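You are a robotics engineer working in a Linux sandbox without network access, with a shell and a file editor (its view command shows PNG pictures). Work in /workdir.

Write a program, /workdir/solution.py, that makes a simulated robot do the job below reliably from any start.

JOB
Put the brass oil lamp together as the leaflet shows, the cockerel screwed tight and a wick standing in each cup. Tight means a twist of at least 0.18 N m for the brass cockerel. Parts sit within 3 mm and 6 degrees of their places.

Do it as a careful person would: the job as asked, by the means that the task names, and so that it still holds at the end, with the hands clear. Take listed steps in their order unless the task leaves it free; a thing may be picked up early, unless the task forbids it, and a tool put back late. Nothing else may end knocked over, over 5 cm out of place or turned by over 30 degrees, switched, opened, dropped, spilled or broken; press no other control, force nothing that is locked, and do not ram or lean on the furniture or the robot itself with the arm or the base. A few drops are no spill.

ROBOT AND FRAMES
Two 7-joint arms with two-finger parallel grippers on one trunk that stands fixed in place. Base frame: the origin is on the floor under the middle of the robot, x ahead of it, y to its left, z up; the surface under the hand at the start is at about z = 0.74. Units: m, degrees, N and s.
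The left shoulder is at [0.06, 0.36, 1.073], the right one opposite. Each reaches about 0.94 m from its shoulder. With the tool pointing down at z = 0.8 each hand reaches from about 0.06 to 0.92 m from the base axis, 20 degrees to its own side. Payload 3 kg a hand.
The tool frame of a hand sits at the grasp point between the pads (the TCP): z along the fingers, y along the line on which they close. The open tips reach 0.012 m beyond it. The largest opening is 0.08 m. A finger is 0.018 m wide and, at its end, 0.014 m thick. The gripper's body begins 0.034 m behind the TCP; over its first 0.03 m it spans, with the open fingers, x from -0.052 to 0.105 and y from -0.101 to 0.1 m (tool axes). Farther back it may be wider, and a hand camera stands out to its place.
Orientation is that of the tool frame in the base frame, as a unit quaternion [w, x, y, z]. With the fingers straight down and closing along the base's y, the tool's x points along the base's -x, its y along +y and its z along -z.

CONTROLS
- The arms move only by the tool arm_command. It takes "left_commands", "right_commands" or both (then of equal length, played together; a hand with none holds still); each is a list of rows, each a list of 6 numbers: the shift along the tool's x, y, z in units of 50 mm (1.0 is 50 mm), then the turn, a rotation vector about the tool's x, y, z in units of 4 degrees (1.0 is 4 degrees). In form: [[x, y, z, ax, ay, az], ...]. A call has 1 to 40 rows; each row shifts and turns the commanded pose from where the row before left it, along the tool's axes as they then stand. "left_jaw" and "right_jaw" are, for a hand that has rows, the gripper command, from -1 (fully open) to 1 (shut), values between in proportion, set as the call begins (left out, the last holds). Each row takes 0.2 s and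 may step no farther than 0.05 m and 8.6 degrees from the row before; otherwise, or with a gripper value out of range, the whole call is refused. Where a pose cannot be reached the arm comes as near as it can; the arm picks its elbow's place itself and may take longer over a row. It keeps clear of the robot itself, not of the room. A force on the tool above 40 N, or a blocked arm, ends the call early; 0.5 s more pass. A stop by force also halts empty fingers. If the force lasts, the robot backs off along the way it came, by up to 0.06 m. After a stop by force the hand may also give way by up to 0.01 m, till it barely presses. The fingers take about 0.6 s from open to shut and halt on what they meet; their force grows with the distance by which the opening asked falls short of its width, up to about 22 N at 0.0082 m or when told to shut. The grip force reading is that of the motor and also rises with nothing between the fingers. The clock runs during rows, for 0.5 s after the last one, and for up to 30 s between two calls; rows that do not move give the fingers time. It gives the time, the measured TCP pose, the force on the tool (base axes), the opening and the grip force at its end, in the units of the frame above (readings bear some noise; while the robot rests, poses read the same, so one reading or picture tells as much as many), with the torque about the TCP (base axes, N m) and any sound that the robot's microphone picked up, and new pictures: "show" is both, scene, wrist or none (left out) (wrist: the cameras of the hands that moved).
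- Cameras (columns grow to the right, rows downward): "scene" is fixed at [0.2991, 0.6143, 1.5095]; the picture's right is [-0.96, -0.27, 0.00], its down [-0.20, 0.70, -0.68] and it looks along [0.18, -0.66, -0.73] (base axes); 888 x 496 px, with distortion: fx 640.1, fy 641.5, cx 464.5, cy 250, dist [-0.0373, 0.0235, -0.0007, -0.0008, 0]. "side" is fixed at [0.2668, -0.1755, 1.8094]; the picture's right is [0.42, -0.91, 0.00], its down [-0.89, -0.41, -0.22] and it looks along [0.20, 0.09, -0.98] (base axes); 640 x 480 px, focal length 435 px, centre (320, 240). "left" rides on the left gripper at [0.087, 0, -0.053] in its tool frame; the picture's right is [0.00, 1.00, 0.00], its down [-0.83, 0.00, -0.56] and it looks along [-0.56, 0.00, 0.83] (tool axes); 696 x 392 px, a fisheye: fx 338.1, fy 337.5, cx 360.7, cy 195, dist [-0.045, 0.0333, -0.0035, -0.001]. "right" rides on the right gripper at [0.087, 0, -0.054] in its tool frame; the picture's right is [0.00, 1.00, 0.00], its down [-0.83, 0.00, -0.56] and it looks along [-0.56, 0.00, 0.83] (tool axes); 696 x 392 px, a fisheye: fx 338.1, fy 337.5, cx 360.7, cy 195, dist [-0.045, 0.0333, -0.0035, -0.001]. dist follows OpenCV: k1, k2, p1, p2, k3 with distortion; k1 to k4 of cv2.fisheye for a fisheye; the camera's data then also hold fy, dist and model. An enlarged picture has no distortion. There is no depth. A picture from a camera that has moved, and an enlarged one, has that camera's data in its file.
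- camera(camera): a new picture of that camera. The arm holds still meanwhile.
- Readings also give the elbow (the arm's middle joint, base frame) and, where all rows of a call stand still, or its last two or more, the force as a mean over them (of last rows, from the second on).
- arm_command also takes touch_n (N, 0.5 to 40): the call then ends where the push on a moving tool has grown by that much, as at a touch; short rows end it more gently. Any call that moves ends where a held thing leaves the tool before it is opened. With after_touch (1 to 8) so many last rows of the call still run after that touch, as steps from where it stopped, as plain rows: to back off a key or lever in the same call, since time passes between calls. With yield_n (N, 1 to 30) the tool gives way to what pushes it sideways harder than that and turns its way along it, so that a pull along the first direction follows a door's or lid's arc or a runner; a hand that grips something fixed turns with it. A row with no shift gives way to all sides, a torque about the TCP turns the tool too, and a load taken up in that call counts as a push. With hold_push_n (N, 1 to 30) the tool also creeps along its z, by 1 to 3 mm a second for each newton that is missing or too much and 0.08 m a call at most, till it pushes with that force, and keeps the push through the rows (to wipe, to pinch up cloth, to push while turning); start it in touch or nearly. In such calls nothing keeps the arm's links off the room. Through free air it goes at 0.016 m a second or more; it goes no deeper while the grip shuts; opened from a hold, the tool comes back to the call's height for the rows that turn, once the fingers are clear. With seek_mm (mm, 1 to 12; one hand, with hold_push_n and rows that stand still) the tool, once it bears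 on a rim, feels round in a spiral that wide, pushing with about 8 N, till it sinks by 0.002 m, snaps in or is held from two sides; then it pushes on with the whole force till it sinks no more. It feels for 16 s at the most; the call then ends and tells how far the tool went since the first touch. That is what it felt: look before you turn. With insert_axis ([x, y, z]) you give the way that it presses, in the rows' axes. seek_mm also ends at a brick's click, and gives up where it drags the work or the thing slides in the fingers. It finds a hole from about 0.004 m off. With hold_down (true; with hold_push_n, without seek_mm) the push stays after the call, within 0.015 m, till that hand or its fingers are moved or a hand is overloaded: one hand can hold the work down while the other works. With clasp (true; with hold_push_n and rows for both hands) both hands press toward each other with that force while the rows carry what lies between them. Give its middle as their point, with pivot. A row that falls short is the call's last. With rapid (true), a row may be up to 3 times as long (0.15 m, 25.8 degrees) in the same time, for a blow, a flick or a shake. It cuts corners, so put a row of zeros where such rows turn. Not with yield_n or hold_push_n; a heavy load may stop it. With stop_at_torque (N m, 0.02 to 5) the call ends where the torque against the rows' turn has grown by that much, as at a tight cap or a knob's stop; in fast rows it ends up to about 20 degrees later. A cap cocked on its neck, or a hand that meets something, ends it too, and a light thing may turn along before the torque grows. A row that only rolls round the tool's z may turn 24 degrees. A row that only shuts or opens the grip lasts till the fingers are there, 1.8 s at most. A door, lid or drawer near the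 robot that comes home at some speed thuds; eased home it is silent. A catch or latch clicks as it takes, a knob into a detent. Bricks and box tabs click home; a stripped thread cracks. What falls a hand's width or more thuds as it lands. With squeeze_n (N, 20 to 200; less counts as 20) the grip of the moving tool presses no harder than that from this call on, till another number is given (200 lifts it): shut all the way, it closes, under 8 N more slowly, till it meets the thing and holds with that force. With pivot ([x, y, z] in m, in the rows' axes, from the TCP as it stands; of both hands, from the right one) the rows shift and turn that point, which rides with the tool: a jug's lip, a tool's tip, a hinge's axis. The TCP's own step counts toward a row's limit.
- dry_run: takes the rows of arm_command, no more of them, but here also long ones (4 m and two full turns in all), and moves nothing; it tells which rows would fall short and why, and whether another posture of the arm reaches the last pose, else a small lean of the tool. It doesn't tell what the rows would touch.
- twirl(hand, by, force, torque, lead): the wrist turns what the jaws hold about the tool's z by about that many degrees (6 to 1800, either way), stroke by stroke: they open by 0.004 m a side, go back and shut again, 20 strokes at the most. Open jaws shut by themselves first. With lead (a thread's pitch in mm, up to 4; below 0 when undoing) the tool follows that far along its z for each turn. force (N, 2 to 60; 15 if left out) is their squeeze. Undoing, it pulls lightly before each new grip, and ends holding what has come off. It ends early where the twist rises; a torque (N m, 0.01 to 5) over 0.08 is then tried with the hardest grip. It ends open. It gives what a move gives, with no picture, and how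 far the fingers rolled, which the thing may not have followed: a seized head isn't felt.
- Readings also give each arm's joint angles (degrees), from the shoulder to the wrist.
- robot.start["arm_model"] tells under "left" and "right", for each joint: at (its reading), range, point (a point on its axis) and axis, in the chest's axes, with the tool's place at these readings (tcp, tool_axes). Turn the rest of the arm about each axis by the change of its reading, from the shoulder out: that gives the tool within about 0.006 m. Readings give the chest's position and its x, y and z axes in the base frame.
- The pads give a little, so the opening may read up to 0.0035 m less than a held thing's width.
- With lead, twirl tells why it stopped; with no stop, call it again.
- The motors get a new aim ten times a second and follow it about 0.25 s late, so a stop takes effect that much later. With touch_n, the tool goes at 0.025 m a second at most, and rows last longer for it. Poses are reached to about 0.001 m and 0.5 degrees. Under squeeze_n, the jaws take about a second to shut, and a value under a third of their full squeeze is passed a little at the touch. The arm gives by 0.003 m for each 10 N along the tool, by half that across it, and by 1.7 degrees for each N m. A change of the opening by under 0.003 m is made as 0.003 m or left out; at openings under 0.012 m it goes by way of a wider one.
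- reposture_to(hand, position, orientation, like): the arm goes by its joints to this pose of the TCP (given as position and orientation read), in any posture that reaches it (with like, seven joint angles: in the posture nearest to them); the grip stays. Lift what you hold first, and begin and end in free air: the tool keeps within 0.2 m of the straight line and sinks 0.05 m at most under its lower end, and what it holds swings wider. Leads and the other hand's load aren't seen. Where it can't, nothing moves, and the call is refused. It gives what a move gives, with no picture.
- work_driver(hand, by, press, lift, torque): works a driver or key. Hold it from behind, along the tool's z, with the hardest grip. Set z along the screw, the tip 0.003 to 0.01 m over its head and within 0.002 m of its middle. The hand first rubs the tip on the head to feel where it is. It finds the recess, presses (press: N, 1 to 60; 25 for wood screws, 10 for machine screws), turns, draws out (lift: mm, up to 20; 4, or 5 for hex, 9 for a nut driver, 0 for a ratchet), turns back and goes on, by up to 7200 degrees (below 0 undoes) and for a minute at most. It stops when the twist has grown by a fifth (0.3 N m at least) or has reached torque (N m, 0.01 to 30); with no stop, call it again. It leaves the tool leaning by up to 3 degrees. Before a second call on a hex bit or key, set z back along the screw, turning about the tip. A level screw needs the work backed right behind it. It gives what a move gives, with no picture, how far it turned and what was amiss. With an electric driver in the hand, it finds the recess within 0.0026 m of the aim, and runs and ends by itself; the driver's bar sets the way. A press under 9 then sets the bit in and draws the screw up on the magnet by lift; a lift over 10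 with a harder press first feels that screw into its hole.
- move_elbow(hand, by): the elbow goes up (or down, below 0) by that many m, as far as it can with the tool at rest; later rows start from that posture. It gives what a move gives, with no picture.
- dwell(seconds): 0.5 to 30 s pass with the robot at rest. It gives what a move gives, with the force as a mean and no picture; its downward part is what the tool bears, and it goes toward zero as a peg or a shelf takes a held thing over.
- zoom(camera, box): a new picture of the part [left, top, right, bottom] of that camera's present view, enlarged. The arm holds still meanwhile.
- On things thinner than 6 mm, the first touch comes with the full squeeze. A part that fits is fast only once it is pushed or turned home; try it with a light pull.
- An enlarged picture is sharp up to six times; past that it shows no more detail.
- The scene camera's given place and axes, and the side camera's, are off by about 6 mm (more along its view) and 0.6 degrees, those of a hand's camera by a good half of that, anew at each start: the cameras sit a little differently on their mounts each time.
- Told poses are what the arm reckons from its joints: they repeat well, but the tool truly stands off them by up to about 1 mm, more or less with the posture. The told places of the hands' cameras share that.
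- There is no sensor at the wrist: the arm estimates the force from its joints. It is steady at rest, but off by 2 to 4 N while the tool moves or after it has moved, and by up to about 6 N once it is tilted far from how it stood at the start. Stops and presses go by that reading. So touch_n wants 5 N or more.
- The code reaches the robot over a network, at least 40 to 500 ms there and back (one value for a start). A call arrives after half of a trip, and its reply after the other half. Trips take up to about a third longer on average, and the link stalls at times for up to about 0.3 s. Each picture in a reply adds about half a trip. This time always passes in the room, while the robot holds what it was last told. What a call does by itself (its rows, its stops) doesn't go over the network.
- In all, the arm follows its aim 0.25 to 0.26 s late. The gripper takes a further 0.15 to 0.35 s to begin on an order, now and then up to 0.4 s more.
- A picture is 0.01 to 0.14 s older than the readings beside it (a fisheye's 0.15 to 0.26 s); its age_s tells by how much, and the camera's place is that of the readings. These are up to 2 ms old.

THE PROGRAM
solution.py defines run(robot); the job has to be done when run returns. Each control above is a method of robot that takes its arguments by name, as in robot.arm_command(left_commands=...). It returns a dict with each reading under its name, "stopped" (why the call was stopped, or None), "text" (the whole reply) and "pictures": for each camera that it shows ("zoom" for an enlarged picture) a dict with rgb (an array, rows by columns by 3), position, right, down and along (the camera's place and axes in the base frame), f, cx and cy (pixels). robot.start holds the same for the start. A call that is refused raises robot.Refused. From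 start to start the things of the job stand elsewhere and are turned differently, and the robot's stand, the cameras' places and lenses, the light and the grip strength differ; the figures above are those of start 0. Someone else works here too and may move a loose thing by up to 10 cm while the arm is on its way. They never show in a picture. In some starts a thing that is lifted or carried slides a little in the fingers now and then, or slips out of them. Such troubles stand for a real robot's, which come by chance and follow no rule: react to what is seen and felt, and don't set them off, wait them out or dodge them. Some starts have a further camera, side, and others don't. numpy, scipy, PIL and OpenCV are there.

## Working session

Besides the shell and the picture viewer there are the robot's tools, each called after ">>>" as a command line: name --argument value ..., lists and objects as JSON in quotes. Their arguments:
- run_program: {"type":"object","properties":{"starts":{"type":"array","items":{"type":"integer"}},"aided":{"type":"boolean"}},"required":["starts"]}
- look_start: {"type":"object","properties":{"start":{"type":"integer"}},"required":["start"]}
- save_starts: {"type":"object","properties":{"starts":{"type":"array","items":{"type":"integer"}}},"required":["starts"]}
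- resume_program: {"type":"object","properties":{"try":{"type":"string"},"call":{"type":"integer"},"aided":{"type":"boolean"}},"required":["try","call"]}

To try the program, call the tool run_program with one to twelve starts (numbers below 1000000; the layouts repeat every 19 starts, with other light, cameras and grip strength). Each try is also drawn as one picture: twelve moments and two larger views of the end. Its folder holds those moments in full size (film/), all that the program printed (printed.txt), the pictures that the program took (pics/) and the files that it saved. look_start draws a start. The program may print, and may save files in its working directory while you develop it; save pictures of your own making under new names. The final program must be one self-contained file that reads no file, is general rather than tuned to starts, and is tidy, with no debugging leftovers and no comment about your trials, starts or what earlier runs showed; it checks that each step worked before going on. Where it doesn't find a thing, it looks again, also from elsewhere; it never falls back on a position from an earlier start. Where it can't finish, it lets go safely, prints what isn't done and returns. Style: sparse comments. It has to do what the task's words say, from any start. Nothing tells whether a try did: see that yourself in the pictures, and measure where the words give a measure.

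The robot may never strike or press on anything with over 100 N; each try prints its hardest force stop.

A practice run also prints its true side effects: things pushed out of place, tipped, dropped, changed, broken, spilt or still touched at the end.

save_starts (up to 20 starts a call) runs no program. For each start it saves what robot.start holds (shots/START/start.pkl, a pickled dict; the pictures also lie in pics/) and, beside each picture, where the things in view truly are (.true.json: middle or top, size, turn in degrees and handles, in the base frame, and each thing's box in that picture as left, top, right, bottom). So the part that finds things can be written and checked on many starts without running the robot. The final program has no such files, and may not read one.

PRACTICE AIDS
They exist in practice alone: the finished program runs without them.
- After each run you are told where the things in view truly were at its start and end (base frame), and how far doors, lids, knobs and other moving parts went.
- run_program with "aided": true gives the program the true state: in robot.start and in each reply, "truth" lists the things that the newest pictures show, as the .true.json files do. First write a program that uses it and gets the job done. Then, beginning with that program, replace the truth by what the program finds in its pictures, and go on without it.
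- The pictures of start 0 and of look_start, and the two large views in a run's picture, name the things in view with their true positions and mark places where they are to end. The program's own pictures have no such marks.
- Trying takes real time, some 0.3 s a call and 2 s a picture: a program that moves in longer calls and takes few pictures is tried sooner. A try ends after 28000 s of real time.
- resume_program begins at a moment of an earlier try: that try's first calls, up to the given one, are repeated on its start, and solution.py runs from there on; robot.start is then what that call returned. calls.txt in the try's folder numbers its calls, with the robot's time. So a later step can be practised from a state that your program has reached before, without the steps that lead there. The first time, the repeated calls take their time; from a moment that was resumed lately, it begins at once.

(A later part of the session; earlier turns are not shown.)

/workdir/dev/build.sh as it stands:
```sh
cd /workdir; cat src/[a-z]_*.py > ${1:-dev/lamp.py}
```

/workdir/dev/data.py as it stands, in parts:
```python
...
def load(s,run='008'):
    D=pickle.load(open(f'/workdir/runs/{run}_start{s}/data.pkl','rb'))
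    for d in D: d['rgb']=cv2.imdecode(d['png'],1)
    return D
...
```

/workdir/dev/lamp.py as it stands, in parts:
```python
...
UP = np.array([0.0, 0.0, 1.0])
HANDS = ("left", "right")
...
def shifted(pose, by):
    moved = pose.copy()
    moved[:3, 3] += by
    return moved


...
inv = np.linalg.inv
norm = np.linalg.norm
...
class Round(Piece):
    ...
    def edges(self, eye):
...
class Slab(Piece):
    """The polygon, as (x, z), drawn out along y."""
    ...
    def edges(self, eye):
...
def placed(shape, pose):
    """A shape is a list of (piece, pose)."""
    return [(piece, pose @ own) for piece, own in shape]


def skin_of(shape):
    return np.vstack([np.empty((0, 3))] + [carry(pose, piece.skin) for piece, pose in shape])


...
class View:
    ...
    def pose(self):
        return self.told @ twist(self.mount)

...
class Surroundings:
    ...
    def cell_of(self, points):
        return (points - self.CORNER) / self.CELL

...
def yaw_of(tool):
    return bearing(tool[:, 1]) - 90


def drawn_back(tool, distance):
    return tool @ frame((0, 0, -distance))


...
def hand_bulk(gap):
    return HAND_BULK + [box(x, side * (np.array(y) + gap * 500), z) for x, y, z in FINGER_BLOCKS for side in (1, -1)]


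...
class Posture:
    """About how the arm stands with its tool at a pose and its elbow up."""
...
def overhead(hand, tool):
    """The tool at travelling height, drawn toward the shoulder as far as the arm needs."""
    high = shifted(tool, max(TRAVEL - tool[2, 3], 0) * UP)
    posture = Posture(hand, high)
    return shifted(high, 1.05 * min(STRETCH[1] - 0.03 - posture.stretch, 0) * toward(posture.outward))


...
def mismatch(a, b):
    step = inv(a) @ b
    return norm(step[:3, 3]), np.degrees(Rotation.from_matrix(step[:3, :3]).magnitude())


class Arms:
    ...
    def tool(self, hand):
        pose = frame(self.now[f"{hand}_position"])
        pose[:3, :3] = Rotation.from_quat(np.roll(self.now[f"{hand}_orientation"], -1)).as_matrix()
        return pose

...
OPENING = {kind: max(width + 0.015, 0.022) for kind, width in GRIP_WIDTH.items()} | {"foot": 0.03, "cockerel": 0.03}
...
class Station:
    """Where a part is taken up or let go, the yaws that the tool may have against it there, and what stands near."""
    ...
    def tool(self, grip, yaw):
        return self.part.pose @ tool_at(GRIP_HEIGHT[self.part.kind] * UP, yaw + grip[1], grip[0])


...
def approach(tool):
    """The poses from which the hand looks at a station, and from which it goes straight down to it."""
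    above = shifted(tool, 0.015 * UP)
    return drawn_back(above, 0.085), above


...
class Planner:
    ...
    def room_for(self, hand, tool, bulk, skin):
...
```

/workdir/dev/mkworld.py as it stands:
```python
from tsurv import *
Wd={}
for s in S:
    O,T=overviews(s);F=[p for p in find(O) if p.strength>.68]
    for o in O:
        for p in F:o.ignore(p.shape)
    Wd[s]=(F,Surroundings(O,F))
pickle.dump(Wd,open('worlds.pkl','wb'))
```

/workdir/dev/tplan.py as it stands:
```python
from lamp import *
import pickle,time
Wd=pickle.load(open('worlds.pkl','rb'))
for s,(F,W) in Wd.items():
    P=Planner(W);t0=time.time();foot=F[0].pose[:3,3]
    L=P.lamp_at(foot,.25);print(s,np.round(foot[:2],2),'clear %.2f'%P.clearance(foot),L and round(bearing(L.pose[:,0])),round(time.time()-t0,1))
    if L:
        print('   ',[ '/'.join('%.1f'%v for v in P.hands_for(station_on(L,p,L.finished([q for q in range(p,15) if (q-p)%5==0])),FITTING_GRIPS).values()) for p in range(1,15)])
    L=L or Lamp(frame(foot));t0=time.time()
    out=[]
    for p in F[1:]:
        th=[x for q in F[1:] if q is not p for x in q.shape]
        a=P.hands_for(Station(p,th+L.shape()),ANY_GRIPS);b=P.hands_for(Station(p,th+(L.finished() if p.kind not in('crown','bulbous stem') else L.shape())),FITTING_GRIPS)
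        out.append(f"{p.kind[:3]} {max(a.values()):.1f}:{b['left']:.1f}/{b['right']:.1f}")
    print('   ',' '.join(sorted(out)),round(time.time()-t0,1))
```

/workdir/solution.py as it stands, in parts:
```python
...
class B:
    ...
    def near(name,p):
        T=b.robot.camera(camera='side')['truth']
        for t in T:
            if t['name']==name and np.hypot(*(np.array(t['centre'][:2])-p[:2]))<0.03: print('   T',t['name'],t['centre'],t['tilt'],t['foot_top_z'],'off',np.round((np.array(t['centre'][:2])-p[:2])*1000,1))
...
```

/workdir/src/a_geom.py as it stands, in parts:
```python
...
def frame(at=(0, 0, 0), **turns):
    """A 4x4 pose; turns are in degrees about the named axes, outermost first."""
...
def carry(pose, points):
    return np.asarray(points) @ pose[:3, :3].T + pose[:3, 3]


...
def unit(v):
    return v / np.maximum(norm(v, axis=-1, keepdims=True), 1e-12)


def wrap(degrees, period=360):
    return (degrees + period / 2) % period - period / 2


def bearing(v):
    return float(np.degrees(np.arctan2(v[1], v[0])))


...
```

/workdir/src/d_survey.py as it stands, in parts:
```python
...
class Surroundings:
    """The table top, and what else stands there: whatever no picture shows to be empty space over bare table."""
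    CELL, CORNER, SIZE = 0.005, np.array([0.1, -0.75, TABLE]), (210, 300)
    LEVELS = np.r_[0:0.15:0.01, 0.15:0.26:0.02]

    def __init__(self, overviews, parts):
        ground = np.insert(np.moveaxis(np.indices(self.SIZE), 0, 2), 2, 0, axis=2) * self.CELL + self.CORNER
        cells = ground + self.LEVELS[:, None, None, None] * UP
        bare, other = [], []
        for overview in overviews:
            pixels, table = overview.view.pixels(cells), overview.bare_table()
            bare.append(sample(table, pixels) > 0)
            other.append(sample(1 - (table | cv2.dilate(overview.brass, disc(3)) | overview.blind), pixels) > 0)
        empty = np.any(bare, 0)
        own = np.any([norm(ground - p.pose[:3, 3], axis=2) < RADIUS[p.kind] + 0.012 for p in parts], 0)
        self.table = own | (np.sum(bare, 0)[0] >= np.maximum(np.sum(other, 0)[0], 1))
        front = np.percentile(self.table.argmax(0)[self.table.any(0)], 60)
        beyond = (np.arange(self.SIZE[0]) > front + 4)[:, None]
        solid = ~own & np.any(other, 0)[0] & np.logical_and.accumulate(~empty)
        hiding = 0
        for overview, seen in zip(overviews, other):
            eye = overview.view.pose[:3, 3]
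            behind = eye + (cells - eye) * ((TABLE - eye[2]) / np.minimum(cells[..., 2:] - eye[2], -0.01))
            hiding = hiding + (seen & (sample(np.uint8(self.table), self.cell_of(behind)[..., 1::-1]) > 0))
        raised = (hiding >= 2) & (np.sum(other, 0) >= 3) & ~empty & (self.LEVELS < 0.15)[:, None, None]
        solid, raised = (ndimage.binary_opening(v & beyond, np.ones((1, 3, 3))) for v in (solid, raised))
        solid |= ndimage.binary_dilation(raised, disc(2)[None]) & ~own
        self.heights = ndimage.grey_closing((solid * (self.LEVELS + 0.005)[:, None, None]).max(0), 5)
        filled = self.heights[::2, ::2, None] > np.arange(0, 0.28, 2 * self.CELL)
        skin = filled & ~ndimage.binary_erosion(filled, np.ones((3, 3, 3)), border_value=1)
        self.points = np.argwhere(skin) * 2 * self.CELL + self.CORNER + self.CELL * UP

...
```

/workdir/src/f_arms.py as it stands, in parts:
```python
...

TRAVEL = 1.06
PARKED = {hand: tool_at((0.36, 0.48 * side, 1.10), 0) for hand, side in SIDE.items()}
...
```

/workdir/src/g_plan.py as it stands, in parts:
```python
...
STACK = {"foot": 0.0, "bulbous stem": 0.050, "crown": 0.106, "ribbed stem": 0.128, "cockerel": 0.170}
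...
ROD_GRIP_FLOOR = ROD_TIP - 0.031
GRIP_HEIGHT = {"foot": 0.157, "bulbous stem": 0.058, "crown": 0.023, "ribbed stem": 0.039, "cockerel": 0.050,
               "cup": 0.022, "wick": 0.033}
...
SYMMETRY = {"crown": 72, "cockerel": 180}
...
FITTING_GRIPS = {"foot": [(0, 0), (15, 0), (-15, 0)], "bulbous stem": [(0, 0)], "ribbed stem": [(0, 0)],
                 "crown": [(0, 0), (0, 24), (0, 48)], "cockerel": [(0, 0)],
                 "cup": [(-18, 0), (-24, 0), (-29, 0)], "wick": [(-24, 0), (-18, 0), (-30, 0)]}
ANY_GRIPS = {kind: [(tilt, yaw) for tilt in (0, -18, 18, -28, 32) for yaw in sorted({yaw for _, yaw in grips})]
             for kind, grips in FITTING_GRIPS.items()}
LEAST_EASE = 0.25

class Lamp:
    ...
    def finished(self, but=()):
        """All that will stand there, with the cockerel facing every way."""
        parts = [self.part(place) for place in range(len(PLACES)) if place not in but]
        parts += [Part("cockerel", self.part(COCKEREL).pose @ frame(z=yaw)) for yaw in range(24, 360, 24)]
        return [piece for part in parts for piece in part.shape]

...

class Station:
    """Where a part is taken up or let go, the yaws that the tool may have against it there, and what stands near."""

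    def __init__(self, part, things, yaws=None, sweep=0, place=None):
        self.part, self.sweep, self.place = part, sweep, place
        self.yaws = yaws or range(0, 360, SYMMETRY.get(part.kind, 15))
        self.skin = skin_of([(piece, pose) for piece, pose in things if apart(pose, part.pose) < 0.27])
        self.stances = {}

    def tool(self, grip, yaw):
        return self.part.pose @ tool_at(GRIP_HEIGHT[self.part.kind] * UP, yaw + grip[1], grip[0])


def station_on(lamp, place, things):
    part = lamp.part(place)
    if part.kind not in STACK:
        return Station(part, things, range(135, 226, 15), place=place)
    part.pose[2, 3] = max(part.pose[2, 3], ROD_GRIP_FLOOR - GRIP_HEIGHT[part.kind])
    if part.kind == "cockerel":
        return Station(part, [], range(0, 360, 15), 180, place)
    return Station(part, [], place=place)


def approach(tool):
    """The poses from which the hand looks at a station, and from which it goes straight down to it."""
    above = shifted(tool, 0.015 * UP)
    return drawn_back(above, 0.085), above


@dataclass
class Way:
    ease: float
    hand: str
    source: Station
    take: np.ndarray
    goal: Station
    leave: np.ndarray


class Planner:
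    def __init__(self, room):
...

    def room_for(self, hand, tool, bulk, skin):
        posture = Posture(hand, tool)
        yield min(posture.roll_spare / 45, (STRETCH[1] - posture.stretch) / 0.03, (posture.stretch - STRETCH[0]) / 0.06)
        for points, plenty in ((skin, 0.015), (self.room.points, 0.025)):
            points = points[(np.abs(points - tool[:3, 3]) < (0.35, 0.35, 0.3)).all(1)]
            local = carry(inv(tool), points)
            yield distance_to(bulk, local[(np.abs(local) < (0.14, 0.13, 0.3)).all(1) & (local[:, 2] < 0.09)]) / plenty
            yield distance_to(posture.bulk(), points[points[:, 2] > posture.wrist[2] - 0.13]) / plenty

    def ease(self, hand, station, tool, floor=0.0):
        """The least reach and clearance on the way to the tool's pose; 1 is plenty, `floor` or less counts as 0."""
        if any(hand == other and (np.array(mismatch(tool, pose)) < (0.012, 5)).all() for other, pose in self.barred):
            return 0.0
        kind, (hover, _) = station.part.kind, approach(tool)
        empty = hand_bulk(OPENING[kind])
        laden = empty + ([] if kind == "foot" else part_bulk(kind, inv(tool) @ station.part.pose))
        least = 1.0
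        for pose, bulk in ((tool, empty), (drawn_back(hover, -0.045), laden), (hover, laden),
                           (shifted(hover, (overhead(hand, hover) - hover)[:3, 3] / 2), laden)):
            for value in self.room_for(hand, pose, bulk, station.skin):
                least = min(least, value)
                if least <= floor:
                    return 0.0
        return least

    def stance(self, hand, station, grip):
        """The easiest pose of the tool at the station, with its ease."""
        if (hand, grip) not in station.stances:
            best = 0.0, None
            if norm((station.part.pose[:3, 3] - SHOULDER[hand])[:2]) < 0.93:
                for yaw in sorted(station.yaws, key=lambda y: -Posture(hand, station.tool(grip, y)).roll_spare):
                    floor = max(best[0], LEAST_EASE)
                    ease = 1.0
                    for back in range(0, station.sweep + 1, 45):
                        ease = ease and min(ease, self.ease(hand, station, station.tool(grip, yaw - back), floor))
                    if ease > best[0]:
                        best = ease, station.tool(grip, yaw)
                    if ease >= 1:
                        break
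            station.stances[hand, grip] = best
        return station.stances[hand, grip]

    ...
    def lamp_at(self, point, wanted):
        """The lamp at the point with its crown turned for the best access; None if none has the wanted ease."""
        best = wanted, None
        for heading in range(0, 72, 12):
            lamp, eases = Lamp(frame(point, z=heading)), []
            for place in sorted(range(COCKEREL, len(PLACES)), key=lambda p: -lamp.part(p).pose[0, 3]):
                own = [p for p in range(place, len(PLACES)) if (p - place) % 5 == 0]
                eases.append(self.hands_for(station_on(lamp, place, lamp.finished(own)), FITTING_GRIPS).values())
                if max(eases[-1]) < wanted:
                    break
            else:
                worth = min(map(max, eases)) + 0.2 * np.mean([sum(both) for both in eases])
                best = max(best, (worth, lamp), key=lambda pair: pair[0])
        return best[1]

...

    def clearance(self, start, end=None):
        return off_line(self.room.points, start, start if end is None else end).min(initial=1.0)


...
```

View /workdir/dev/a.jpg

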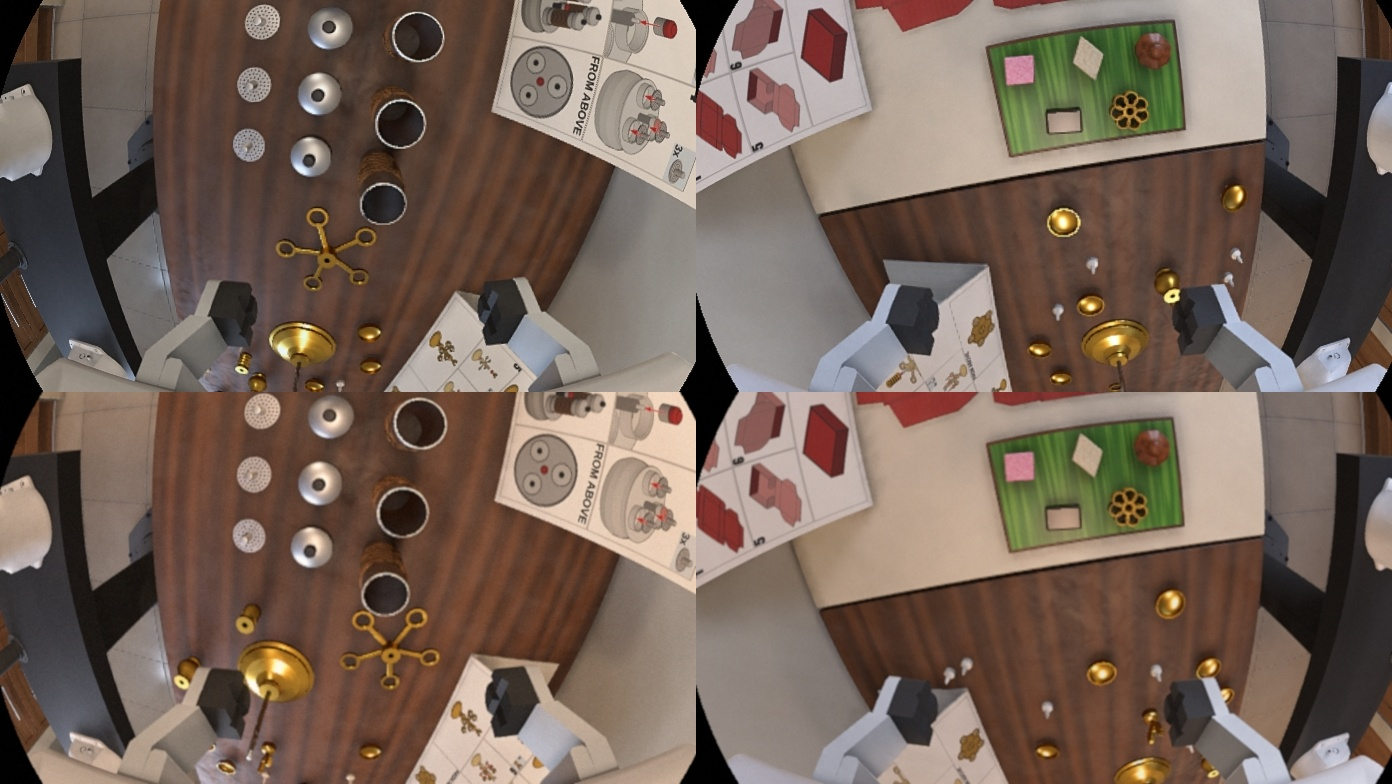

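```bash
cd /workdir; python - <<'E'
p='src/d_survey.py';s=open(p).read()
s=s.replace("0.15:0.26:0.02]","0.15:0.28:0.02]")
s=s.replace('''        filled = self.heights[::2''','''        # The tall things are leaflets, whose sheets lean back from their front edges.
        tall = self.heights > 0.19
        depth = ndimage.maximum_filter1d(np.cumsum(tall, 0), 15, axis=1) * self.CELL
        self.heights = np.where(tall, np.minimum(self.heights, 0.015 + depth / np.tan(np.radians(19))), self.heights)
        filled = self.heights[::2''')
open(p,'w').write(s)
p='src/f_arms.py';s=open(p).read()
s=s.replace("TRAVEL = 1.06","TRAVEL = 1.07")
open(p,'w').write(s)
E
sh dev/build.sh; cd dev; python mkworld.py; python -m cProfile -s cumtime tplan.py | cut -c1-260 | head -60
```

```text
0 [ 0.52 -0.01] clear 0.23 0 20.7
    ['1.0/1.0', '1.0/1.0', '1.0/1.0', '1.0/1.0', '0.9/0.9', '0.9/0.5', '0.9/0.7', '0.7/0.9', '0.5/0.9', '0.5/0.5', '0.5/0.5', '0.5/0.5', '0.5/0.5', '0.5/0.5']
    bul 1.0:1.0/1.0 coc 1.0:1.0/1.0 cro 1.0:1.0/0.6 cup 1.0:0.0/1.0 cup 1.0:0.5/1.0 cup 1.0:0.8/0.8 cup 1.0:0.9/1.0 cup 1.0:1.0/1.0 rib 1.0:1.0/1.0 wic 1.0:0.0/0.5 wic 1.0:0.5/1.0 wic 1.0:1.0/0.6 wic 1.0:1.0/1.0 wic 1.0:1.0/1.0 6.9
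2 [0.68 0.05] clear 0.19 36 11.0
    ['1.0/1.0', '1.0/1.0', '1.0/1.0', '1.0/1.0', '0.7/0.0', '0.9/0.5', '0.9/0.9', '0.5/0.9', '0.0/0.5', '0.5/0.0', '0.5/0.5', '0.5/0.5', '0.5/0.5', '0.0/0.5']
    bul 1.0:1.0/1.0 coc 1.0:1.0/1.0 cro 1.0:1.0/0.0 cup 1.0:0.6/0.6 cup 1.0:0.9/1.0 cup 1.0:1.0/1.0 cup 1.0:1.0/1.0 cup 1.0:1.0/1.0 rib 1.0:1.0/1.0 wic 0.5:0.0/0.0 wic 1.0:0.0/1.0 wic 1.0:0.0/1.0 wic 1.0:1.0/1.0 wic 1.0:1.0/1.0 4.1
4 [0.71 0.12] clear 0.15 24 4.7
    ['1.0/0.0', '1.0/0.0', '1.0/0.0', '1.0/0.0', '0.5/0.0', '0.9/0.0', '0.9/0.9', '0.7/0.9', '0.0/0.5', '0.5/0.0', '0.5/0.0', '0.5/0.5', '0.5/0.5', '0.0/0.5']
    bul 1.0:1.0/0.0 coc 1.0:1.0/1.0 cro 1.0:1.0/0.0 cup 1.0:1.0/0.4 cup 1.0:1.0/0.9 cup 1.0:1.0/1.0 cup 1.0:1.0/1.0 cup 1.0:1.0/1.0 rib 1.0:1.0/1.0 wic 1.0:0.7/1.0 wic 1.0:1.0/1.0 wic 1.0:1.0/1.0 wic 1.0:1.0/1.0 wic 1.0:1.0/1.0 4.9
7 [ 0.66 -0.01] clear 0.23 48 13.9
    ['1.0/1.0', '1.0/1.0', '1.0/1.0', '1.0/1.0', '0.9/0.0', '0.9/0.6', '0.9/0.9', '0.4/0.9', '0.0/0.5', '0.5/0.0', '0.5/0.5', '0.5/0.5', '0.5/0.5', '0.0/0.5']
    bul 1.0:1.0/1.0 coc 1.0:1.0/1.0 cro 1.0:1.0/0.0 cup 0.0:0.0/0.0 cup 1.0:0.0/0.8 cup 1.0:0.0/0.8 cup 1.0:0.7/0.0 cup 1.0:1.0/0.6 rib 1.0:0.7/0.7 wic 1.0:0.0/0.6 wic 1.0:0.0/1.0 wic 1.0:0.7/0.6 wic 1.0:1.0/1.0 wic 1.0:1.0/1.0 5.6
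9 [0.75 0.02] clear 0.15 None 0.2
    bul 1.0:1.0/0.0 coc 1.0:1.0/0.0 cro 1.0:1.0/0.0 cup 1.0:0.0/0.7 cup 1.0:1.0/0.4 cup 1.0:1.0/1.0 cup 1.0:1.0/1.0 cup 1.0:1.0/1.0 rib 1.0:1.0/0.7 wic 1.0:0.0/0.8 wic 1.0:1.0/0.0 wic 1.0:1.0/0.6 wic 1.0:1.0/1.0 wic 1.0:1.0/1.0 3.9
13 [ 0.62 -0.04] clear 0.20 12 18.8
    ['1.0/1.0', '1.0/1.0', '1.0/1.0', '1.0/1.0', '0.5/0.4', '0.9/0.4', '0.9/0.9', '0.6/0.9', '0.0/0.9', '0.5/0.5', '0.5/0.5', '0.5/0.5', '0.5/0.5', '0.0/0.5']
    bul 1.0:1.0/1.0 coc 1.0:1.0/1.0 cro 1.0:1.0/0.0 cup 0.5:0.0/0.0 cup 1.0:0.0/1.0 cup 1.0:0.7/0.7 cup 1.0:1.0/1.0 cup 1.0:1.0/1.0 rib 1.0:1.0/1.0 wic 0.7:0.7/0.3 wic 0.8:0.0/0.3 wic 1.0:0.0/0.5 wic 1.0:0.0/1.0 wic 1.0:1.0/1.0 5.7
14 [0.56 0.18] clear 0.22 36 17.4
    ['1.0/1.0', '1.0/1.0', '1.0/1.0', '1.0/1.0', '0.9/0.0', '0.9/0.4', '0.9/0.9', '0.5/0.9', '0.7/0.8', '0.5/0.0', '0.5/0.5', '0.5/0.5', '0.5/0.5', '0.5/0.5']
    bul 1.0:0.8/1.0 coc 1.0:0.5/0.5 cro 1.0:1.0/0.0 cup 1.0:1.0/0.8 cup 1.0:1.0/1.0 cup 1.0:1.0/1.0 cup 1.0:1.0/1.0 cup 1.0:1.0/1.0 rib 1.0:1.0/0.0 wic 0.8:0.8/0.8 wic 1.0:0.6/0.9 wic 1.0:0.8/1.0 wic 1.0:1.0/0.8 wic 1.0:1.0/1.0 5.6
15 [0.6  0.15] clear 0.21 36 18.0
    ['1.0/1.0', '1.0/1.0', '1.0/1.0', '1.0/0.9', '0.9/0.0', '0.9/0.5', '0.9/0.9', '0.5/0.9', '0.6/0.7', '0.5/0.0', '0.5/0.5', '0.5/0.5', '0.5/0.5', '0.5/0.5']
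    bul 1.0:1.0/1.0 coc 1.0:1.0/1.0 cro 1.0:1.0/0.0 cup 1.0:0.3/1.0 cup 1.0:0.9/1.0 cup 1.0:1.0/0.6 cup 1.0:1.0/1.0 cup 1.0:1.0/1.0 rib 1.0:0.0/0.0 wic 0.0:0.0/0.0 wic 1.0:0.0/1.0 wic 1.0:0.4/1.0 wic 1.0:0.4/1.0 wic 1.0:1.0/1.0 3.6
         99063397 function calls (98628576 primitive calls) in 166.256 seconds

   Ordered by: cumulative time

   ncalls  tottime  percall  cumtime  percall filename:lineno(function)
    529/1    0.004    0.000  166.262  166.262 {built-in method builtins.exec}
        1    0.023    0.023  166.262  166.262 tplan.py:1(<module>)
      722    0.005    0.000  164.779    0.228 lamp.py:938(hands_for)
420384/3328    0.090    0.000  164.776    0.050 {built-in method builtins.max}
     6064    0.013    0.000  164.769    0.027 lamp.py:939(<genexpr>)
     4620    0.361    0.000  164.756    0.036 lamp.py:921(stance)
    39371    1.060    0.000  156.139    0.004 lamp.py:905(ease)
   345830   22.937    0.000  138.225    0.000 lamp.py:896(room_for)
        8    0.032    0.004  104.704   13.088 lamp.py:958(lamp_at)
   197746   55.302    0.000   58.529    0.000 lamp.py:629(distance_to)
    93877    0.521    0.000   35.215    0.000 lamp.py:666(bulk)
   321005    2.980    0.000   34.810    0.000 lamp.py:605(rod)
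   735887    8.774    0.000   28.800    0.000 numeric.py:1556(cross)
  2207667    4.745    0.000   18.040    0.000 numeric.py:1482(moveaxis)
   170503    5.719    0.000   13.096    0.000 lamp.py:646(__init__)
  2325365   12.730    0.000   12.730    0.000 {method 'reduce' of 'numpy.ufunc' objects}
  4415360    7.088    0.000   11.090    0.000 numeric.py:1420(normalize_axis_tuple)
   207738    0.162    0.000    9.781    0.000 {method 'all' of 'numpy.ndarray' objects}
   207738    0.097    0.000    9.620    0.000 _methods.py:66(_all)
  1324034    3.102    0.000    9.466    0.000 lamp.py:49(unit)
  2025455    5.275    0.000    8.855    0.000 _linalg.py:2623(norm)
    39371    0.689    0.000    6.404    0.000 lamp.py:621(hand_bulk)
  2212299    0.791    0.000    6.160    0.000 {built-in method builtins.sorted}
   766792    3.309    0.000    5.915    0.000 lamp.py:18(frame)
   236230    0.990    0.000    5.595    0.000 lamp.py:600(box)
    57090    0.074    0.000    5.358    0.000 lamp.py:926(<lambda>)
    39371    0.121    0.000    5.044    0.000 lamp.py:625(part_bulk)
   172273    4.317    0.000    4.338    0.000 lamp.py:41(carry)
   227882    2.246    0.000    4.228    0.000 _linalg.py:557(inv)
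   104885    0.328    0.000    4.064    0.000 lamp.py:862(tool)
    39371    0.247    0.000    3.898    0.000 lamp.py:683(overhead)
   104887    0.288    0.000    3.737    0.000 lamp.py:580(tool_at)
```

```bash
cd /workdir/dev; cat > t1.py <<'E'
from lamp import *
import pickle,time
Wd=pickle.load(open('worlds.pkl','rb'))
for s,kind in ((7,'cup'),(15,'wick')):
    F,W=Wd[s];P=Planner(W);p=max([q for q in F if q.kind==kind],key=lambda q:q.pose[0,3]);print(s,p.pose[:3,3],F[0].pose[:3,3])
    st=Station(p,[x for q in F if q is not p for x in q.shape]);R=[]
    for h in HANDS:
      for tilt in (-30,-24,-18,-10,0,10,18,25,32,42):
        for yaw in range(0,360,15):
            T=st.tool((tilt,0),yaw);hov,_=approach(T);b=hand_bulk(OPENING[kind])
            v=np.array([list(P.room_for(h,q,b,st.skin)) for q in (T,drawn_back(hov,-.045),hov,shifted(hov,(overhead(h,hov)-hov)[:3,3]/2))])
            R.append((round(v.min(),2),h,tilt,round(yaw_of(T)),np.round(np.minimum(v.min(0),9),1).tolist(),int(v.min(1).argmin()),round(Posture(h,T).stretch,3)))
    for r in sorted(R)[::-1][:8]:print(r)
E
python t1.py
```

```text
7 [ 0.80464194 -0.03659608  0.74      ] [ 0.66278074 -0.00807719  0.74      ]
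(np.float64(0.0), 'right', 42, -90, [0.4, 1.5, 4.1, 0.0, 2.4], 0, np.float64(0.7))
(np.float64(0.0), 'right', 42, -105, [0.4, 0.6, 2.1, 0.0, 3.4], 0, np.float64(0.676))
(np.float64(0.0), 'right', 42, -120, [0.1, 0.4, 0.7, 0.0, 4.0], 0, np.float64(0.659))
(np.float64(0.0), 'right', 42, -150, [0.1, 0.0, 0.5, 0.8, 4.9], 1, np.float64(0.646))
(np.float64(0.0), 'right', 32, -90, [0.3, 1.7, 2.4, 0.0, 2.7], 0, np.float64(0.703))
(np.float64(0.0), 'right', 32, -105, [0.2, 0.9, 1.2, 0.0, 3.1], 0, np.float64(0.683))
(np.float64(0.0), 'right', 25, -90, [0.2, 1.6, 1.5, 0.0, 2.7], 0, np.float64(0.707))
(np.float64(0.0), 'right', 25, -105, [0.1, 1.1, 0.9, 0.0, 3.3], 0, np.float64(0.69))
15 [ 0.91974471 -0.21938027  0.74      ] [0.60292045 0.14946849 0.74      ]
(np.float64(0.26), 'right', 42, -165, [0.3, 0.5, 2.9, 0.3, 1.9], 0, np.float64(0.698))
(np.float64(0.13), 'right', 32, -165, [0.1, 0.8, 5.8, 0.2, 2.0], 0, np.float64(0.708))
(np.float64(0.06), 'right', 42, -180, [0.4, 0.5, 1.8, 0.1, 1.4], 0, np.float64(0.699))
(np.float64(0.06), 'right', 32, -180, [0.1, 0.8, 4.5, 0.1, 2.0], 0, np.float64(0.709))
(np.float64(0.03), 'right', -30, 15, [0.0, 0.8, 9.0, 0.2, 2.1], 0, np.float64(0.711))
(np.float64(0.01), 'right', -30, 0, [0.0, 0.9, 9.0, 0.0, 2.1], 0, np.float64(0.712))
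(np.float64(0.0), 'right', 42, -135, [0.0, 0.4, 7.5, 0.1, 0.9], 3, np.float64(0.711))
(np.float64(0.0), 'right', 42, -195, [0.3, 0.7, 1.5, 0.0, 2.3], 0, np.float64(0.703))
```

```bash
cd /workdir; cat > src/e_hand.py <<'E'
# ---------------------------------------------------------------- the hand and arm

FLIP = frame(y=180)
SIDE = {"left": 1, "right": -1}
SHOULDER = {hand: np.array([0.06, 0.36 * side, 1.073]) for hand, side in SIDE.items()}
UPPER_ARM, FOREARM, WRIST_OFFSET, HAND_LENGTH = 0.327, 0.393, 0.088, 0.207
STRETCH = (0.20, 0.712)
ROLL_MIDDLE, ROLL_HALF = -45, 164

# Ranges of x, y and z in the tool's axes (mm); a finger's y counts from its pad.
FINGER_BLOCKS = [((-9, 9), (0, 14.5), (-6, 12)), ((-10, 10), (4, 20), (-15, -6)), ((-11, 11), (10, 27), (-34, -15))]
HAND_BLOCKS = [
    ((-21, 21), (-102, 102), (-46, -33)), ((-31, 31), (-102, 102), (-115, -46)), ((-53, -30), (-17, 17), (-82, -43)),
    ((26, 92), (-14, 14), (-99, -68)), ((83, 99), (-14, 14), (-85, -48)), ((73, 106), (-14, 14), (-80, -55)),
    ((95, 113), (-14, 14), (-76, -62)), ((-72, 46), (-70, 70), (-160, -115)), ((-48, 48), (-48, 48), (-260, -160))]


def tool_at(point, yaw, tilt=0.0):
    """Fingers down; the camera is on the side away from `yaw`, and a positive tilt raises it."""
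    return frame(point, z=yaw, y=tilt) @ FLIP


def yaw_of(tool):
    return bearing(tool[:, 1]) - 90


def drawn_back(tool, distance):
    return shifted(tool, -distance * tool[:3, 2])


def fingers(gap):
    """The fingers as a shape that hides things from the hand's camera."""
    one = [(Slab([(x[0], z[0]), (x[1], z[0]), (x[1], z[1]), (x[0], z[1])], y[1] - y[0]),
            frame((0, gap / 2 + sum(y) / 2000, 0))) for x, y, z in FINGER_BLOCKS]
    return one + placed(one, frame(z=180))


def off_hand(points, tool, gap, plenty):
    """How far the hand is from the nearest of the points, as a share of `plenty`."""
    blocks = np.array(HAND_BLOCKS + FINGER_BLOCKS) / 1000
    blocks[len(HAND_BLOCKS):, 1] += gap / 2
    x, y, z = carry(inv(tool), points).T
    local = np.array([x, np.abs(y), z])[:, (z < 0.012 + plenty) & (np.abs(y) < 0.102 + plenty) & (np.abs(x) < 0.14)]
    over = np.maximum(np.maximum(blocks[..., :1] - local, local - blocks[..., 1:]), 0)
    return np.sqrt((over ** 2).sum(1).min(initial=plenty ** 2)) / plenty


def off_line(points, start, end):
    points, way = np.atleast_2d(points) - start, end - start
    return norm(points - np.clip(points @ way / (way @ way + 1e-12), 0, 1)[:, None] * way, axis=1)


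class Posture:
    """About how the arm stands with its tool at a pose and its elbow up."""

    def __init__(self, hand, tool):
        self.axis = tool[:3, 2]
        self.flange = tool[:3, 3] - HAND_LENGTH * self.axis
        self.elbow = SHOULDER[hand] + 0.1 * UP
        for _ in range(2):
            inward = self.elbow - self.flange
            self.inward = unit(inward - (inward @ self.axis) * self.axis)
            self.wrist = self.flange + WRIST_OFFSET * self.inward
            self.stretch = norm(self.wrist - SHOULDER[hand])
            line = (self.wrist - SHOULDER[hand]) / self.stretch
            along = min((self.stretch ** 2 + UPPER_ARM ** 2 - FOREARM ** 2) / (2 * self.stretch), UPPER_ARM)
            rise = 0.7 * np.sqrt(max(UPPER_ARM ** 2 - along ** 2, 0))
            self.elbow = SHOULDER[hand] + along * line + rise * unit(UP - line[2] * line)
        roll = SIDE[hand] * bearing(self.inward @ tool[:3, :2])
        roll = ROLL_MIDDLE + wrap(roll - ROLL_MIDDLE)
        self.roll_spare = ROLL_HALF - abs(roll - ROLL_MIDDLE)
        self.outward = bearing(line)
        about = self.outward + SIDE[hand] * roll
        self.yaw = about + wrap(yaw_of(tool) - about)

    def clearance(self, points):
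        across = 0.06 * np.cross(self.axis, self.inward)
        links = (self.flange, self.wrist), (self.wrist - across, self.wrist + across), (self.wrist, self.elbow)
        return min(off_line(points, *link).min(initial=1.0) for link in links) - 0.07


E
python - <<'E'
p='src/g_plan.py';s=open(p).read()
s=s.replace('''ANY_GRIPS = {kind: [(tilt, yaw) for tilt in (0, -18, 18, -28, 32) for yaw in sorted({yaw for _, yaw in grips})]
             for kind, grips in FITTING_GRIPS.items()}
''','''ANY_GRIPS = {kind: [(tilt, yaw) for tilt in (0, -18, 18, -28, 32, 44, *[54] * (kind == "wick"))
                    for yaw in sorted({yaw for _, yaw in grips})] for kind, grips in FITTING_GRIPS.items()}
''')
old=s[s.index("class Station:"):s.index("def approach(")]
new='''class Station:
    """Where a part is taken up or let go, the yaws that the tool may have against it there, and what stands near."""

    def __init__(self, part, room, things, yaws=None, sweep=0, place=None):
        self.part, self.sweep, self.place = part, sweep, place
        self.yaws = yaws or range(0, 360, SYMMETRY.get(part.kind, 15))
        grip = part.pose[:3, 3] + GRIP_HEIGHT[part.kind] * UP
        self.skin, self.fixed = (points[(norm(points - grip, axis=1) < 0.3) & (points[:, 2] > grip[2] - 0.035)]
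                                 for points in (thinned(skin_of(things), 0.003), room.points))
        tall = np.vstack([skin_of(things), room.points])
        self.tall = thinned(tall[(norm(tall - grip, axis=1) < 0.5) & (tall[:, 2] > grip[2] + 0.03)], 0.02)
        self.stances = {}

    def tool(self, grip, yaw):
        return self.part.pose @ tool_at(GRIP_HEIGHT[self.part.kind] * UP, yaw + grip[1], grip[0])

    def eases(self, hand, tool):
        hover, _ = approach(tool)
        for pose in (tool, drawn_back(hover, -0.045), hover, None):
            pose = shifted(hover, (overhead(hand, hover) - hover)[:3, 3] / 2) if pose is None else pose
            posture = Posture(hand, pose)
            yield min(posture.roll_spare / 45, (STRETCH[1] - posture.stretch) / 0.03, (posture.stretch - STRETCH[0]) / 0.06)
            yield off_hand(self.skin, pose, OPENING[self.part.kind], 0.015)
            yield off_hand(self.fixed, pose, OPENING[self.part.kind], 0.025)
            yield posture.clearance(self.tall) / 0.03


def thinned(points, cell):
    return points[np.unique(np.floor(points / cell) @ (1e8, 1e4, 1), return_index=True)[1]]


def station_on(lamp, place, room, things):
    part = lamp.part(place)
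    if part.kind not in STACK:
        return Station(part, room, things, range(135, 226, 15), place=place)
    part.pose[2, 3] = max(part.pose[2, 3], ROD_GRIP_FLOOR - GRIP_HEIGHT[part.kind])
    if part.kind == "cockerel":
        return Station(part, room, [], range(0, 360, 15), 180, place)
    return Station(part, room, [], place=place)


'''
s=s.replace(old,new)
old=s[s.index("    def room_for("):s.index("    def stance(")]
new='''    def ease(self, hand, station, tool, floor=0.0):
        """The least reach and clearance on the way to the tool's pose; 1 is plenty, `floor` or less counts as 0."""
        if any(hand == other and (np.array(mismatch(tool, pose)) < (0.012, 5)).all() for other, pose in self.barred):
            return 0.0
        least = 1.0
        for value in station.eases(hand, tool):
            least = min(least, value)
            if least <= floor:
                return 0.0
        return least

'''
s=s.replace(old,new)
s=s.replace("station_on(lamp, place, lamp.finished(own))","station_on(lamp, place, self.room, lamp.finished(own))")
s=s[:s.index("    def clearance(self, start")]+'''    def clearance(self, start, end):
        """How far a stretch of line on the table keeps from what else stands there."""
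        return off_line(self.room.points[:, :2], start[:2], end[:2]).min(initial=1.0)


'''
open(p,'w').write(s)
p='dev/tplan.py';s=open(p).read()
s=s.replace("P.clearance(foot)","P.clearance(foot,foot)").replace("station_on(L,p,","station_on(L,p,W,").replace("Station(p,th","Station(p,W,th")
open(p,'w').write(s)
E
sh dev/build.sh; cd dev; python tplan.py | cut -c1-260 | head -60
```

```text
0 [ 0.52 -0.01] clear 0.23 0 4.4
    ['1.0/1.0', '1.0/1.0', '1.0/1.0', '1.0/1.0', '0.9/0.9', '0.9/0.6', '0.9/0.8', '0.8/0.9', '0.6/0.9', '0.5/0.5', '0.5/0.5', '0.5/0.5', '0.5/0.5', '0.5/0.5']
    bul 1.0:1.0/1.0 coc 1.0:1.0/1.0 cro 1.0:1.0/0.6 cup 1.0:0.0/1.0 cup 1.0:0.5/1.0 cup 1.0:0.6/1.0 cup 1.0:0.9/1.0 cup 1.0:1.0/1.0 rib 1.0:1.0/1.0 wic 1.0:0.0/0.4 wic 1.0:0.5/1.0 wic 1.0:0.9/0.6 wic 1.0:1.0/1.0 wic 1.0:1.0/1.0 2.8
2 [0.68 0.05] clear 0.19 36 2.0
    ['1.0/1.0', '1.0/1.0', '1.0/1.0', '1.0/1.0', '0.8/0.0', '0.9/0.7', '0.9/0.9', '0.7/0.9', '0.0/0.7', '0.5/0.0', '0.5/0.5', '0.5/0.5', '0.5/0.5', '0.0/0.5']
    bul 1.0:1.0/1.0 coc 1.0:1.0/1.0 cro 1.0:1.0/0.0 cup 1.0:0.6/0.6 cup 1.0:1.0/1.0 cup 1.0:1.0/1.0 cup 1.0:1.0/1.0 cup 1.0:1.0/1.0 rib 1.0:1.0/1.0 wic 0.5:0.0/0.0 wic 1.0:0.0/1.0 wic 1.0:0.0/1.0 wic 1.0:1.0/1.0 wic 1.0:1.0/1.0 1.6
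4 [0.71 0.12] clear 0.15 24 1.0
    ['1.0/0.0', '1.0/0.0', '1.0/0.0', '1.0/0.0', '0.6/0.0', '0.9/0.0', '0.9/0.9', '0.8/0.9', '0.0/0.5', '0.5/0.0', '0.5/0.0', '0.5/0.5', '0.5/0.5', '0.0/0.5']
    bul 1.0:1.0/0.0 coc 1.0:1.0/1.0 cro 1.0:1.0/0.0 cup 1.0:1.0/0.4 cup 1.0:1.0/1.0 cup 1.0:1.0/1.0 cup 1.0:1.0/1.0 cup 1.0:1.0/1.0 rib 1.0:1.0/1.0 wic 1.0:0.8/1.0 wic 1.0:1.0/1.0 wic 1.0:1.0/1.0 wic 1.0:1.0/1.0 wic 1.0:1.0/1.0 1.8
7 [ 0.66 -0.01] clear 0.23 36 2.5
    ['1.0/1.0', '1.0/1.0', '1.0/1.0', '1.0/1.0', '0.8/0.0', '0.9/0.7', '0.9/0.9', '0.7/0.9', '0.0/0.8', '0.5/0.0', '0.5/0.5', '0.5/0.5', '0.5/0.5', '0.0/0.5']
    bul 1.0:1.0/1.0 coc 1.0:1.0/1.0 cro 1.0:1.0/0.0 cup 0.0:0.0/0.0 cup 1.0:0.0/0.7 cup 1.0:0.0/1.0 cup 1.0:1.0/0.0 cup 1.0:1.0/0.6 rib 1.0:0.9/0.9 wic 1.0:0.0/0.7 wic 1.0:0.0/1.0 wic 1.0:0.9/0.7 wic 1.0:1.0/1.0 wic 1.0:1.0/1.0 2.4
9 [0.75 0.02] clear 0.15 None 0.1
    bul 1.0:1.0/0.0 coc 1.0:1.0/0.0 cro 1.0:1.0/0.0 cup 1.0:0.0/0.6 cup 1.0:1.0/0.4 cup 1.0:1.0/1.0 cup 1.0:1.0/1.0 cup 1.0:1.0/1.0 rib 1.0:1.0/0.7 wic 1.0:0.0/1.0 wic 1.0:1.0/0.0 wic 1.0:1.0/0.8 wic 1.0:1.0/1.0 wic 1.0:1.0/1.0 1.5
13 [ 0.62 -0.04] clear 0.20 12 3.4
    ['1.0/1.0', '1.0/1.0', '1.0/1.0', '1.0/1.0', '0.7/0.5', '0.9/0.5', '0.9/0.9', '0.7/0.9', '0.0/0.9', '0.5/0.5', '0.5/0.5', '0.5/0.5', '0.5/0.5', '0.0/0.5']
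    bul 1.0:1.0/1.0 coc 1.0:1.0/1.0 cro 1.0:1.0/0.0 cup 0.0:0.0/0.0 cup 1.0:0.0/1.0 cup 1.0:0.7/0.7 cup 1.0:1.0/1.0 cup 1.0:1.0/1.0 rib 1.0:1.0/1.0 wic 1.0:0.0/0.5 wic 1.0:0.0/0.5 wic 1.0:0.0/1.0 wic 1.0:1.0/0.4 wic 1.0:1.0/1.0 2.1
14 [0.56 0.18] clear 0.22 36 3.2
    ['1.0/1.0', '1.0/1.0', '1.0/1.0', '1.0/1.0', '0.9/0.0', '0.9/0.5', '0.9/0.9', '0.7/0.9', '0.7/0.8', '0.5/0.0', '0.5/0.5', '0.5/0.5', '0.5/0.5', '0.5/0.5']
    bul 1.0:0.8/1.0 coc 1.0:0.5/0.5 cro 1.0:1.0/0.0 cup 1.0:1.0/1.0 cup 1.0:1.0/1.0 cup 1.0:1.0/1.0 cup 1.0:1.0/1.0 cup 1.0:1.0/1.0 rib 1.0:1.0/0.0 wic 1.0:0.6/1.0 wic 1.0:0.8/1.0 wic 1.0:1.0/0.9 wic 1.0:1.0/1.0 wic 1.0:1.0/1.0 2.3
15 [0.6  0.15] clear 0.21 48 3.1
    ['1.0/1.0', '1.0/1.0', '1.0/1.0', '1.0/0.9', '0.9/0.0', '0.9/0.7', '0.9/0.9', '0.5/0.9', '0.8/0.7', '0.5/0.0', '0.5/0.5', '0.5/0.5', '0.5/0.5', '0.5/0.5']
    bul 1.0:1.0/1.0 coc 1.0:1.0/1.0 cro 1.0:1.0/0.0 cup 1.0:0.4/1.0 cup 1.0:0.9/0.7 cup 1.0:1.0/1.0 cup 1.0:1.0/1.0 cup 1.0:1.0/1.0 rib 1.0:0.0/0.0 wic 0.0:0.0/0.0 wic 1.0:0.0/1.0 wic 1.0:0.4/1.0 wic 1.0:0.4/1.0 wic 1.0:1.0/1.0 1.4
```

```bash
cd /workdir/dev; cat > t1.py <<'E'
from lamp import *
import pickle,time
np.set_printoptions(linewidth=220,suppress=True)
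Wd=pickle.load(open('worlds.pkl','rb'))
for s,kind in ((7,'cup'),(13,'cup'),(15,'wick')):
    F,W=Wd[s];P=Planner(W);p=max([q for q in F if q.kind==kind],key=lambda q:q.pose[0,3]);print(s,p.pose[:3,3],F[0].pose[:3,3])
    i,j=np.round(W.cell_of(p.pose[:3,3])[:2]).astype(int)
    print((W.heights[i-4:i+26:2,j+24:j-16:-2][::-1]*100).round().astype(int))
    st=Station(p,W,[x for q in F if q is not p for x in q.shape]);R=[]
    for h in HANDS:
      for tilt in (-30,-24,-18,-10,0,10,18,25,32,44,54):
        for yaw in range(0,360,15):
            T=st.tool((tilt,0),yaw)
            v=np.array(list(st.eases(h,T))).reshape(4,4)
            R.append((round(float(np.sort(v.min(0))[:2]@(1,.1)),2),h,tilt,round(yaw_of(T)),np.round(np.minimum(v.min(0),9),1).tolist(),int(v.min(1).argmin()),round(float(Posture(h,T).stretch),3)))
    for r in sorted(R)[::-1][:6]:print(r)
E
python t1.py
```

```text
7 [ 0.80464194 -0.03659608  0.74      ] [ 0.66278074 -0.00807719  0.74      ]
[[10 10 12 12 12 12 13 13 15 15 15 15 16 16 16 17 17 17 19 19]
 [ 7  7  9  9  9  9 10 10 12 12 12 12 13 13 13 15 15 15 16 16]
 [ 4  4  6  6  6  6  7  7  9  9  9  9 10 10 10 12 12 12 13 13]
 [ 0  0  0  0  0  0  4  4  6  6  6  6  7  7  7  9  9  9 10 10]
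 [ 0  0  0  0  0  0  0  0  0  0  0  0  4  4  4  6  6  6  7  7]
 [ 0  0  0  0  0  0  0  0  0  0  0  0  0  0  0  0  0  0  4  4]
 [ 0  0  0  0  0  0  0  0  0  0  0  0  0  0  0  0  0  0  0  0]
 [ 0  0  0  0  0  0  0  0  0  0  0  0  0  0  0  0  0  0  0  0]
 [ 0  0  0  0  0  0  0  0  0  0  0  0  0  0  0  0  0  0  0  0]
 [ 0  0  0  0  0  0  0  0  0  0  0  0  0  0  0  0  0  0  0  0]
 [ 0  0  0  0  0  0  0  0  0  0  0  0  0  0  0  0  0  0  0  0]
 [ 0  0  0  0  0  0  0  0  0  0  0  0  0  0  0  0  0  0  0  0]
 [ 0  0  0  0  0  0  0  0  0  0  0  0  0  0  0  0  0  0  0  0]
 [ 0  0  0  0  0  0  0  0  0  0  0  0  0  0  0  0  0  0  0  0]
 [ 0  0  0  0  0  0  0  0  0  0  0  0  0  0  0  0  0  0  0  0]]
(0.05, 'right', 44, -105, [0.5, 0.7, 0.0, 1.4], 0, 0.675)
(0.04, 'right', 54, -90, [0.4, 0.9, 0.0, 0.4], 0, 0.701)
(0.04, 'right', 54, -105, [0.7, 0.4, 0.0, 1.0], 0, 0.672)
(0.04, 'right', 44, -90, [0.4, 1.0, 0.0, 1.0], 0, 0.7)
(0.04, 'right', -30, 75, [0.9, 0.4, 0.0, 0.6], 0, 0.685)
(0.03, 'right', 32, -90, [0.3, 1.0, 0.0, 1.3], 0, 0.703)
13 [ 0.76523652 -0.09761853  0.74      ] [ 0.62469287 -0.04466355  0.74      ]
[[20 20 20 20 22 22 22 22 22 23 23 23 23 23 23 23 23 23 19  0]
 [17 17 17 17 19 19 19 19 19 20 20 20 20 20 20 20 20 20 16  0]
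 [15 15 15 15 16 16 16 16 16 17 17 17 17 17 17 17 17 17 13  0]
 [12 12 12 12 13 13 13 13 13 15 15 15 15 15 15 15 15 15 12  0]
 [ 9  9  9  9 10 10 10 10 10 12 12 12 12 12 12 12 12 12 10  0]
 [ 6  6  6  6  7  7  7  7  7  9  9  9  9  9  9  9 12 10  8  0]
 [ 0  0  3  3  4  4  4  4  4  6  6  6  6  6  6 14 11  8  6  0]
 [ 0  0  0  0  0  0  0  0  0  0  0  0  3  3 15 12  8  6  3  0]
 [ 0  0  0  0  0  0  0  0  0  0  0  0  0  0  0  0  0  0  0  0]
 [ 0  0  0  0  0  0  0  0  0  0  0  0  0  0  0  0  0  0  0  0]
 [ 0  0  0  0  0  0  0  0  0  0  0  0  0  0  0  0  0  0  0  0]
 [ 0  0  0  0  0  0  0  0  0  0  0  0  0  0  0  0  0  0  0  0]
 [ 0  0  0  0  0  0  0  0  0  0  0  0  0  0  0  0  0  0  0  0]
 [ 0  0  0  0  0  0  0  0  0  0  0  0  0  0  0  0  0  0  0  0]
 [ 0  0  0  0  0  0  0  0  0  0  0  0  0  0  0  0  0  0  0  0]]
(0.16, 'right', 32, -150, [0.2, 0.4, 0.8, 0.1], 0, 0.598)
(0.14, 'right', -30, 30, [3.0, 0.5, 0.7, 0.1], 0, 0.6)
(0.1, 'right', 54, -165, [1.7, 0.0, 1.0, 1.0], 0, 0.612)
(0.1, 'right', -24, 90, [2.0, 1.0, 0.0, 1.2], 0, 0.653)
(0.09, 'right', -18, 90, [1.9, 1.0, 0.0, 0.9], 0, 0.656)
(0.09, 'right', -30, 90, [2.0, 0.9, 0.0, 1.4], 0, 0.651)
15 [ 0.91974471 -0.21938027  0.74      ] [0.60292045 0.14946849 0.74      ]
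[[27 27 27 27 27 27 27 27 27  0  0  0  0  0  0  0  0  0  0  0]
 [27 27 27 27 27 27 27 27 27  0  0  0  0  0  0  0  0  0  0  0]
 [27 27 27 27 27 27 27 27 27  0  0  0  0  0  0  0  0  0  0  0]
 [27 27 27 27 27 27 27 27 27  0  0  0  0  0  0  0  0  0  0  0]
 [27 27 27 27 27 27 27 27 27  0  0  0  0  0  0  0  0  0  0  0]
 [27 27 27 27 27 27 27 27 27  0  0  0  0  0  0  0  0  0  0  0]
 [25 25 25 25 25 25 25 25 25  0  0  0  0  0  0  0  0  0  0  0]
 [22 22 22 22 22 22 22 22 22  0  0  0  0  0  0  0  0  0  0  0]
 [19 19 19 19 19 19 19 19 19  0  0  0  0  0  0  0  0  0  0  0]
 [16 16 16 16 16 16 16 16 16  0  0  0  0  0  0  0  0  0  0  0]
 [13 13 13 13 13 13 13 13 13  0  0  0  0  0  0  0  0  0  0  0]
 [10 10 10 10 10 10 10 10 10  0  0  0  0  0  0  0  0  0  0  0]
 [ 7  7  7  7  7  7  7  7  7  0  0  0  0  0  0  0  0  0  0  0]
 [ 4  4  4  4  4  4  4  4  4  0  0  0  0  0  0  0  0  0  0  0]
 [ 0  0  0  0  0  0  0  0  0  0  0  0  0  0  0  0  0  0  0  0]]
(0.28, 'right', 44, -165, [0.2, 0.5, 0.3, 0.8], 2, 0.697)
(0.15, 'right', 32, -165, [0.1, 1.0, 0.2, 1.4], 0, 0.708)
(0.1, 'right', 44, -180, [0.5, 0.5, 0.1, 1.2], 0, 0.698)
(0.08, 'right', 44, -135, [0.1, 0.5, 0.2, 0.3], 3, 0.709)
(0.07, 'right', 54, -180, [0.5, 0.1, 0.1, 0.7], 0, 0.698)
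(0.07, 'right', 32, -180, [0.1, 1.0, 0.1, 2.0], 0, 0.709)
```

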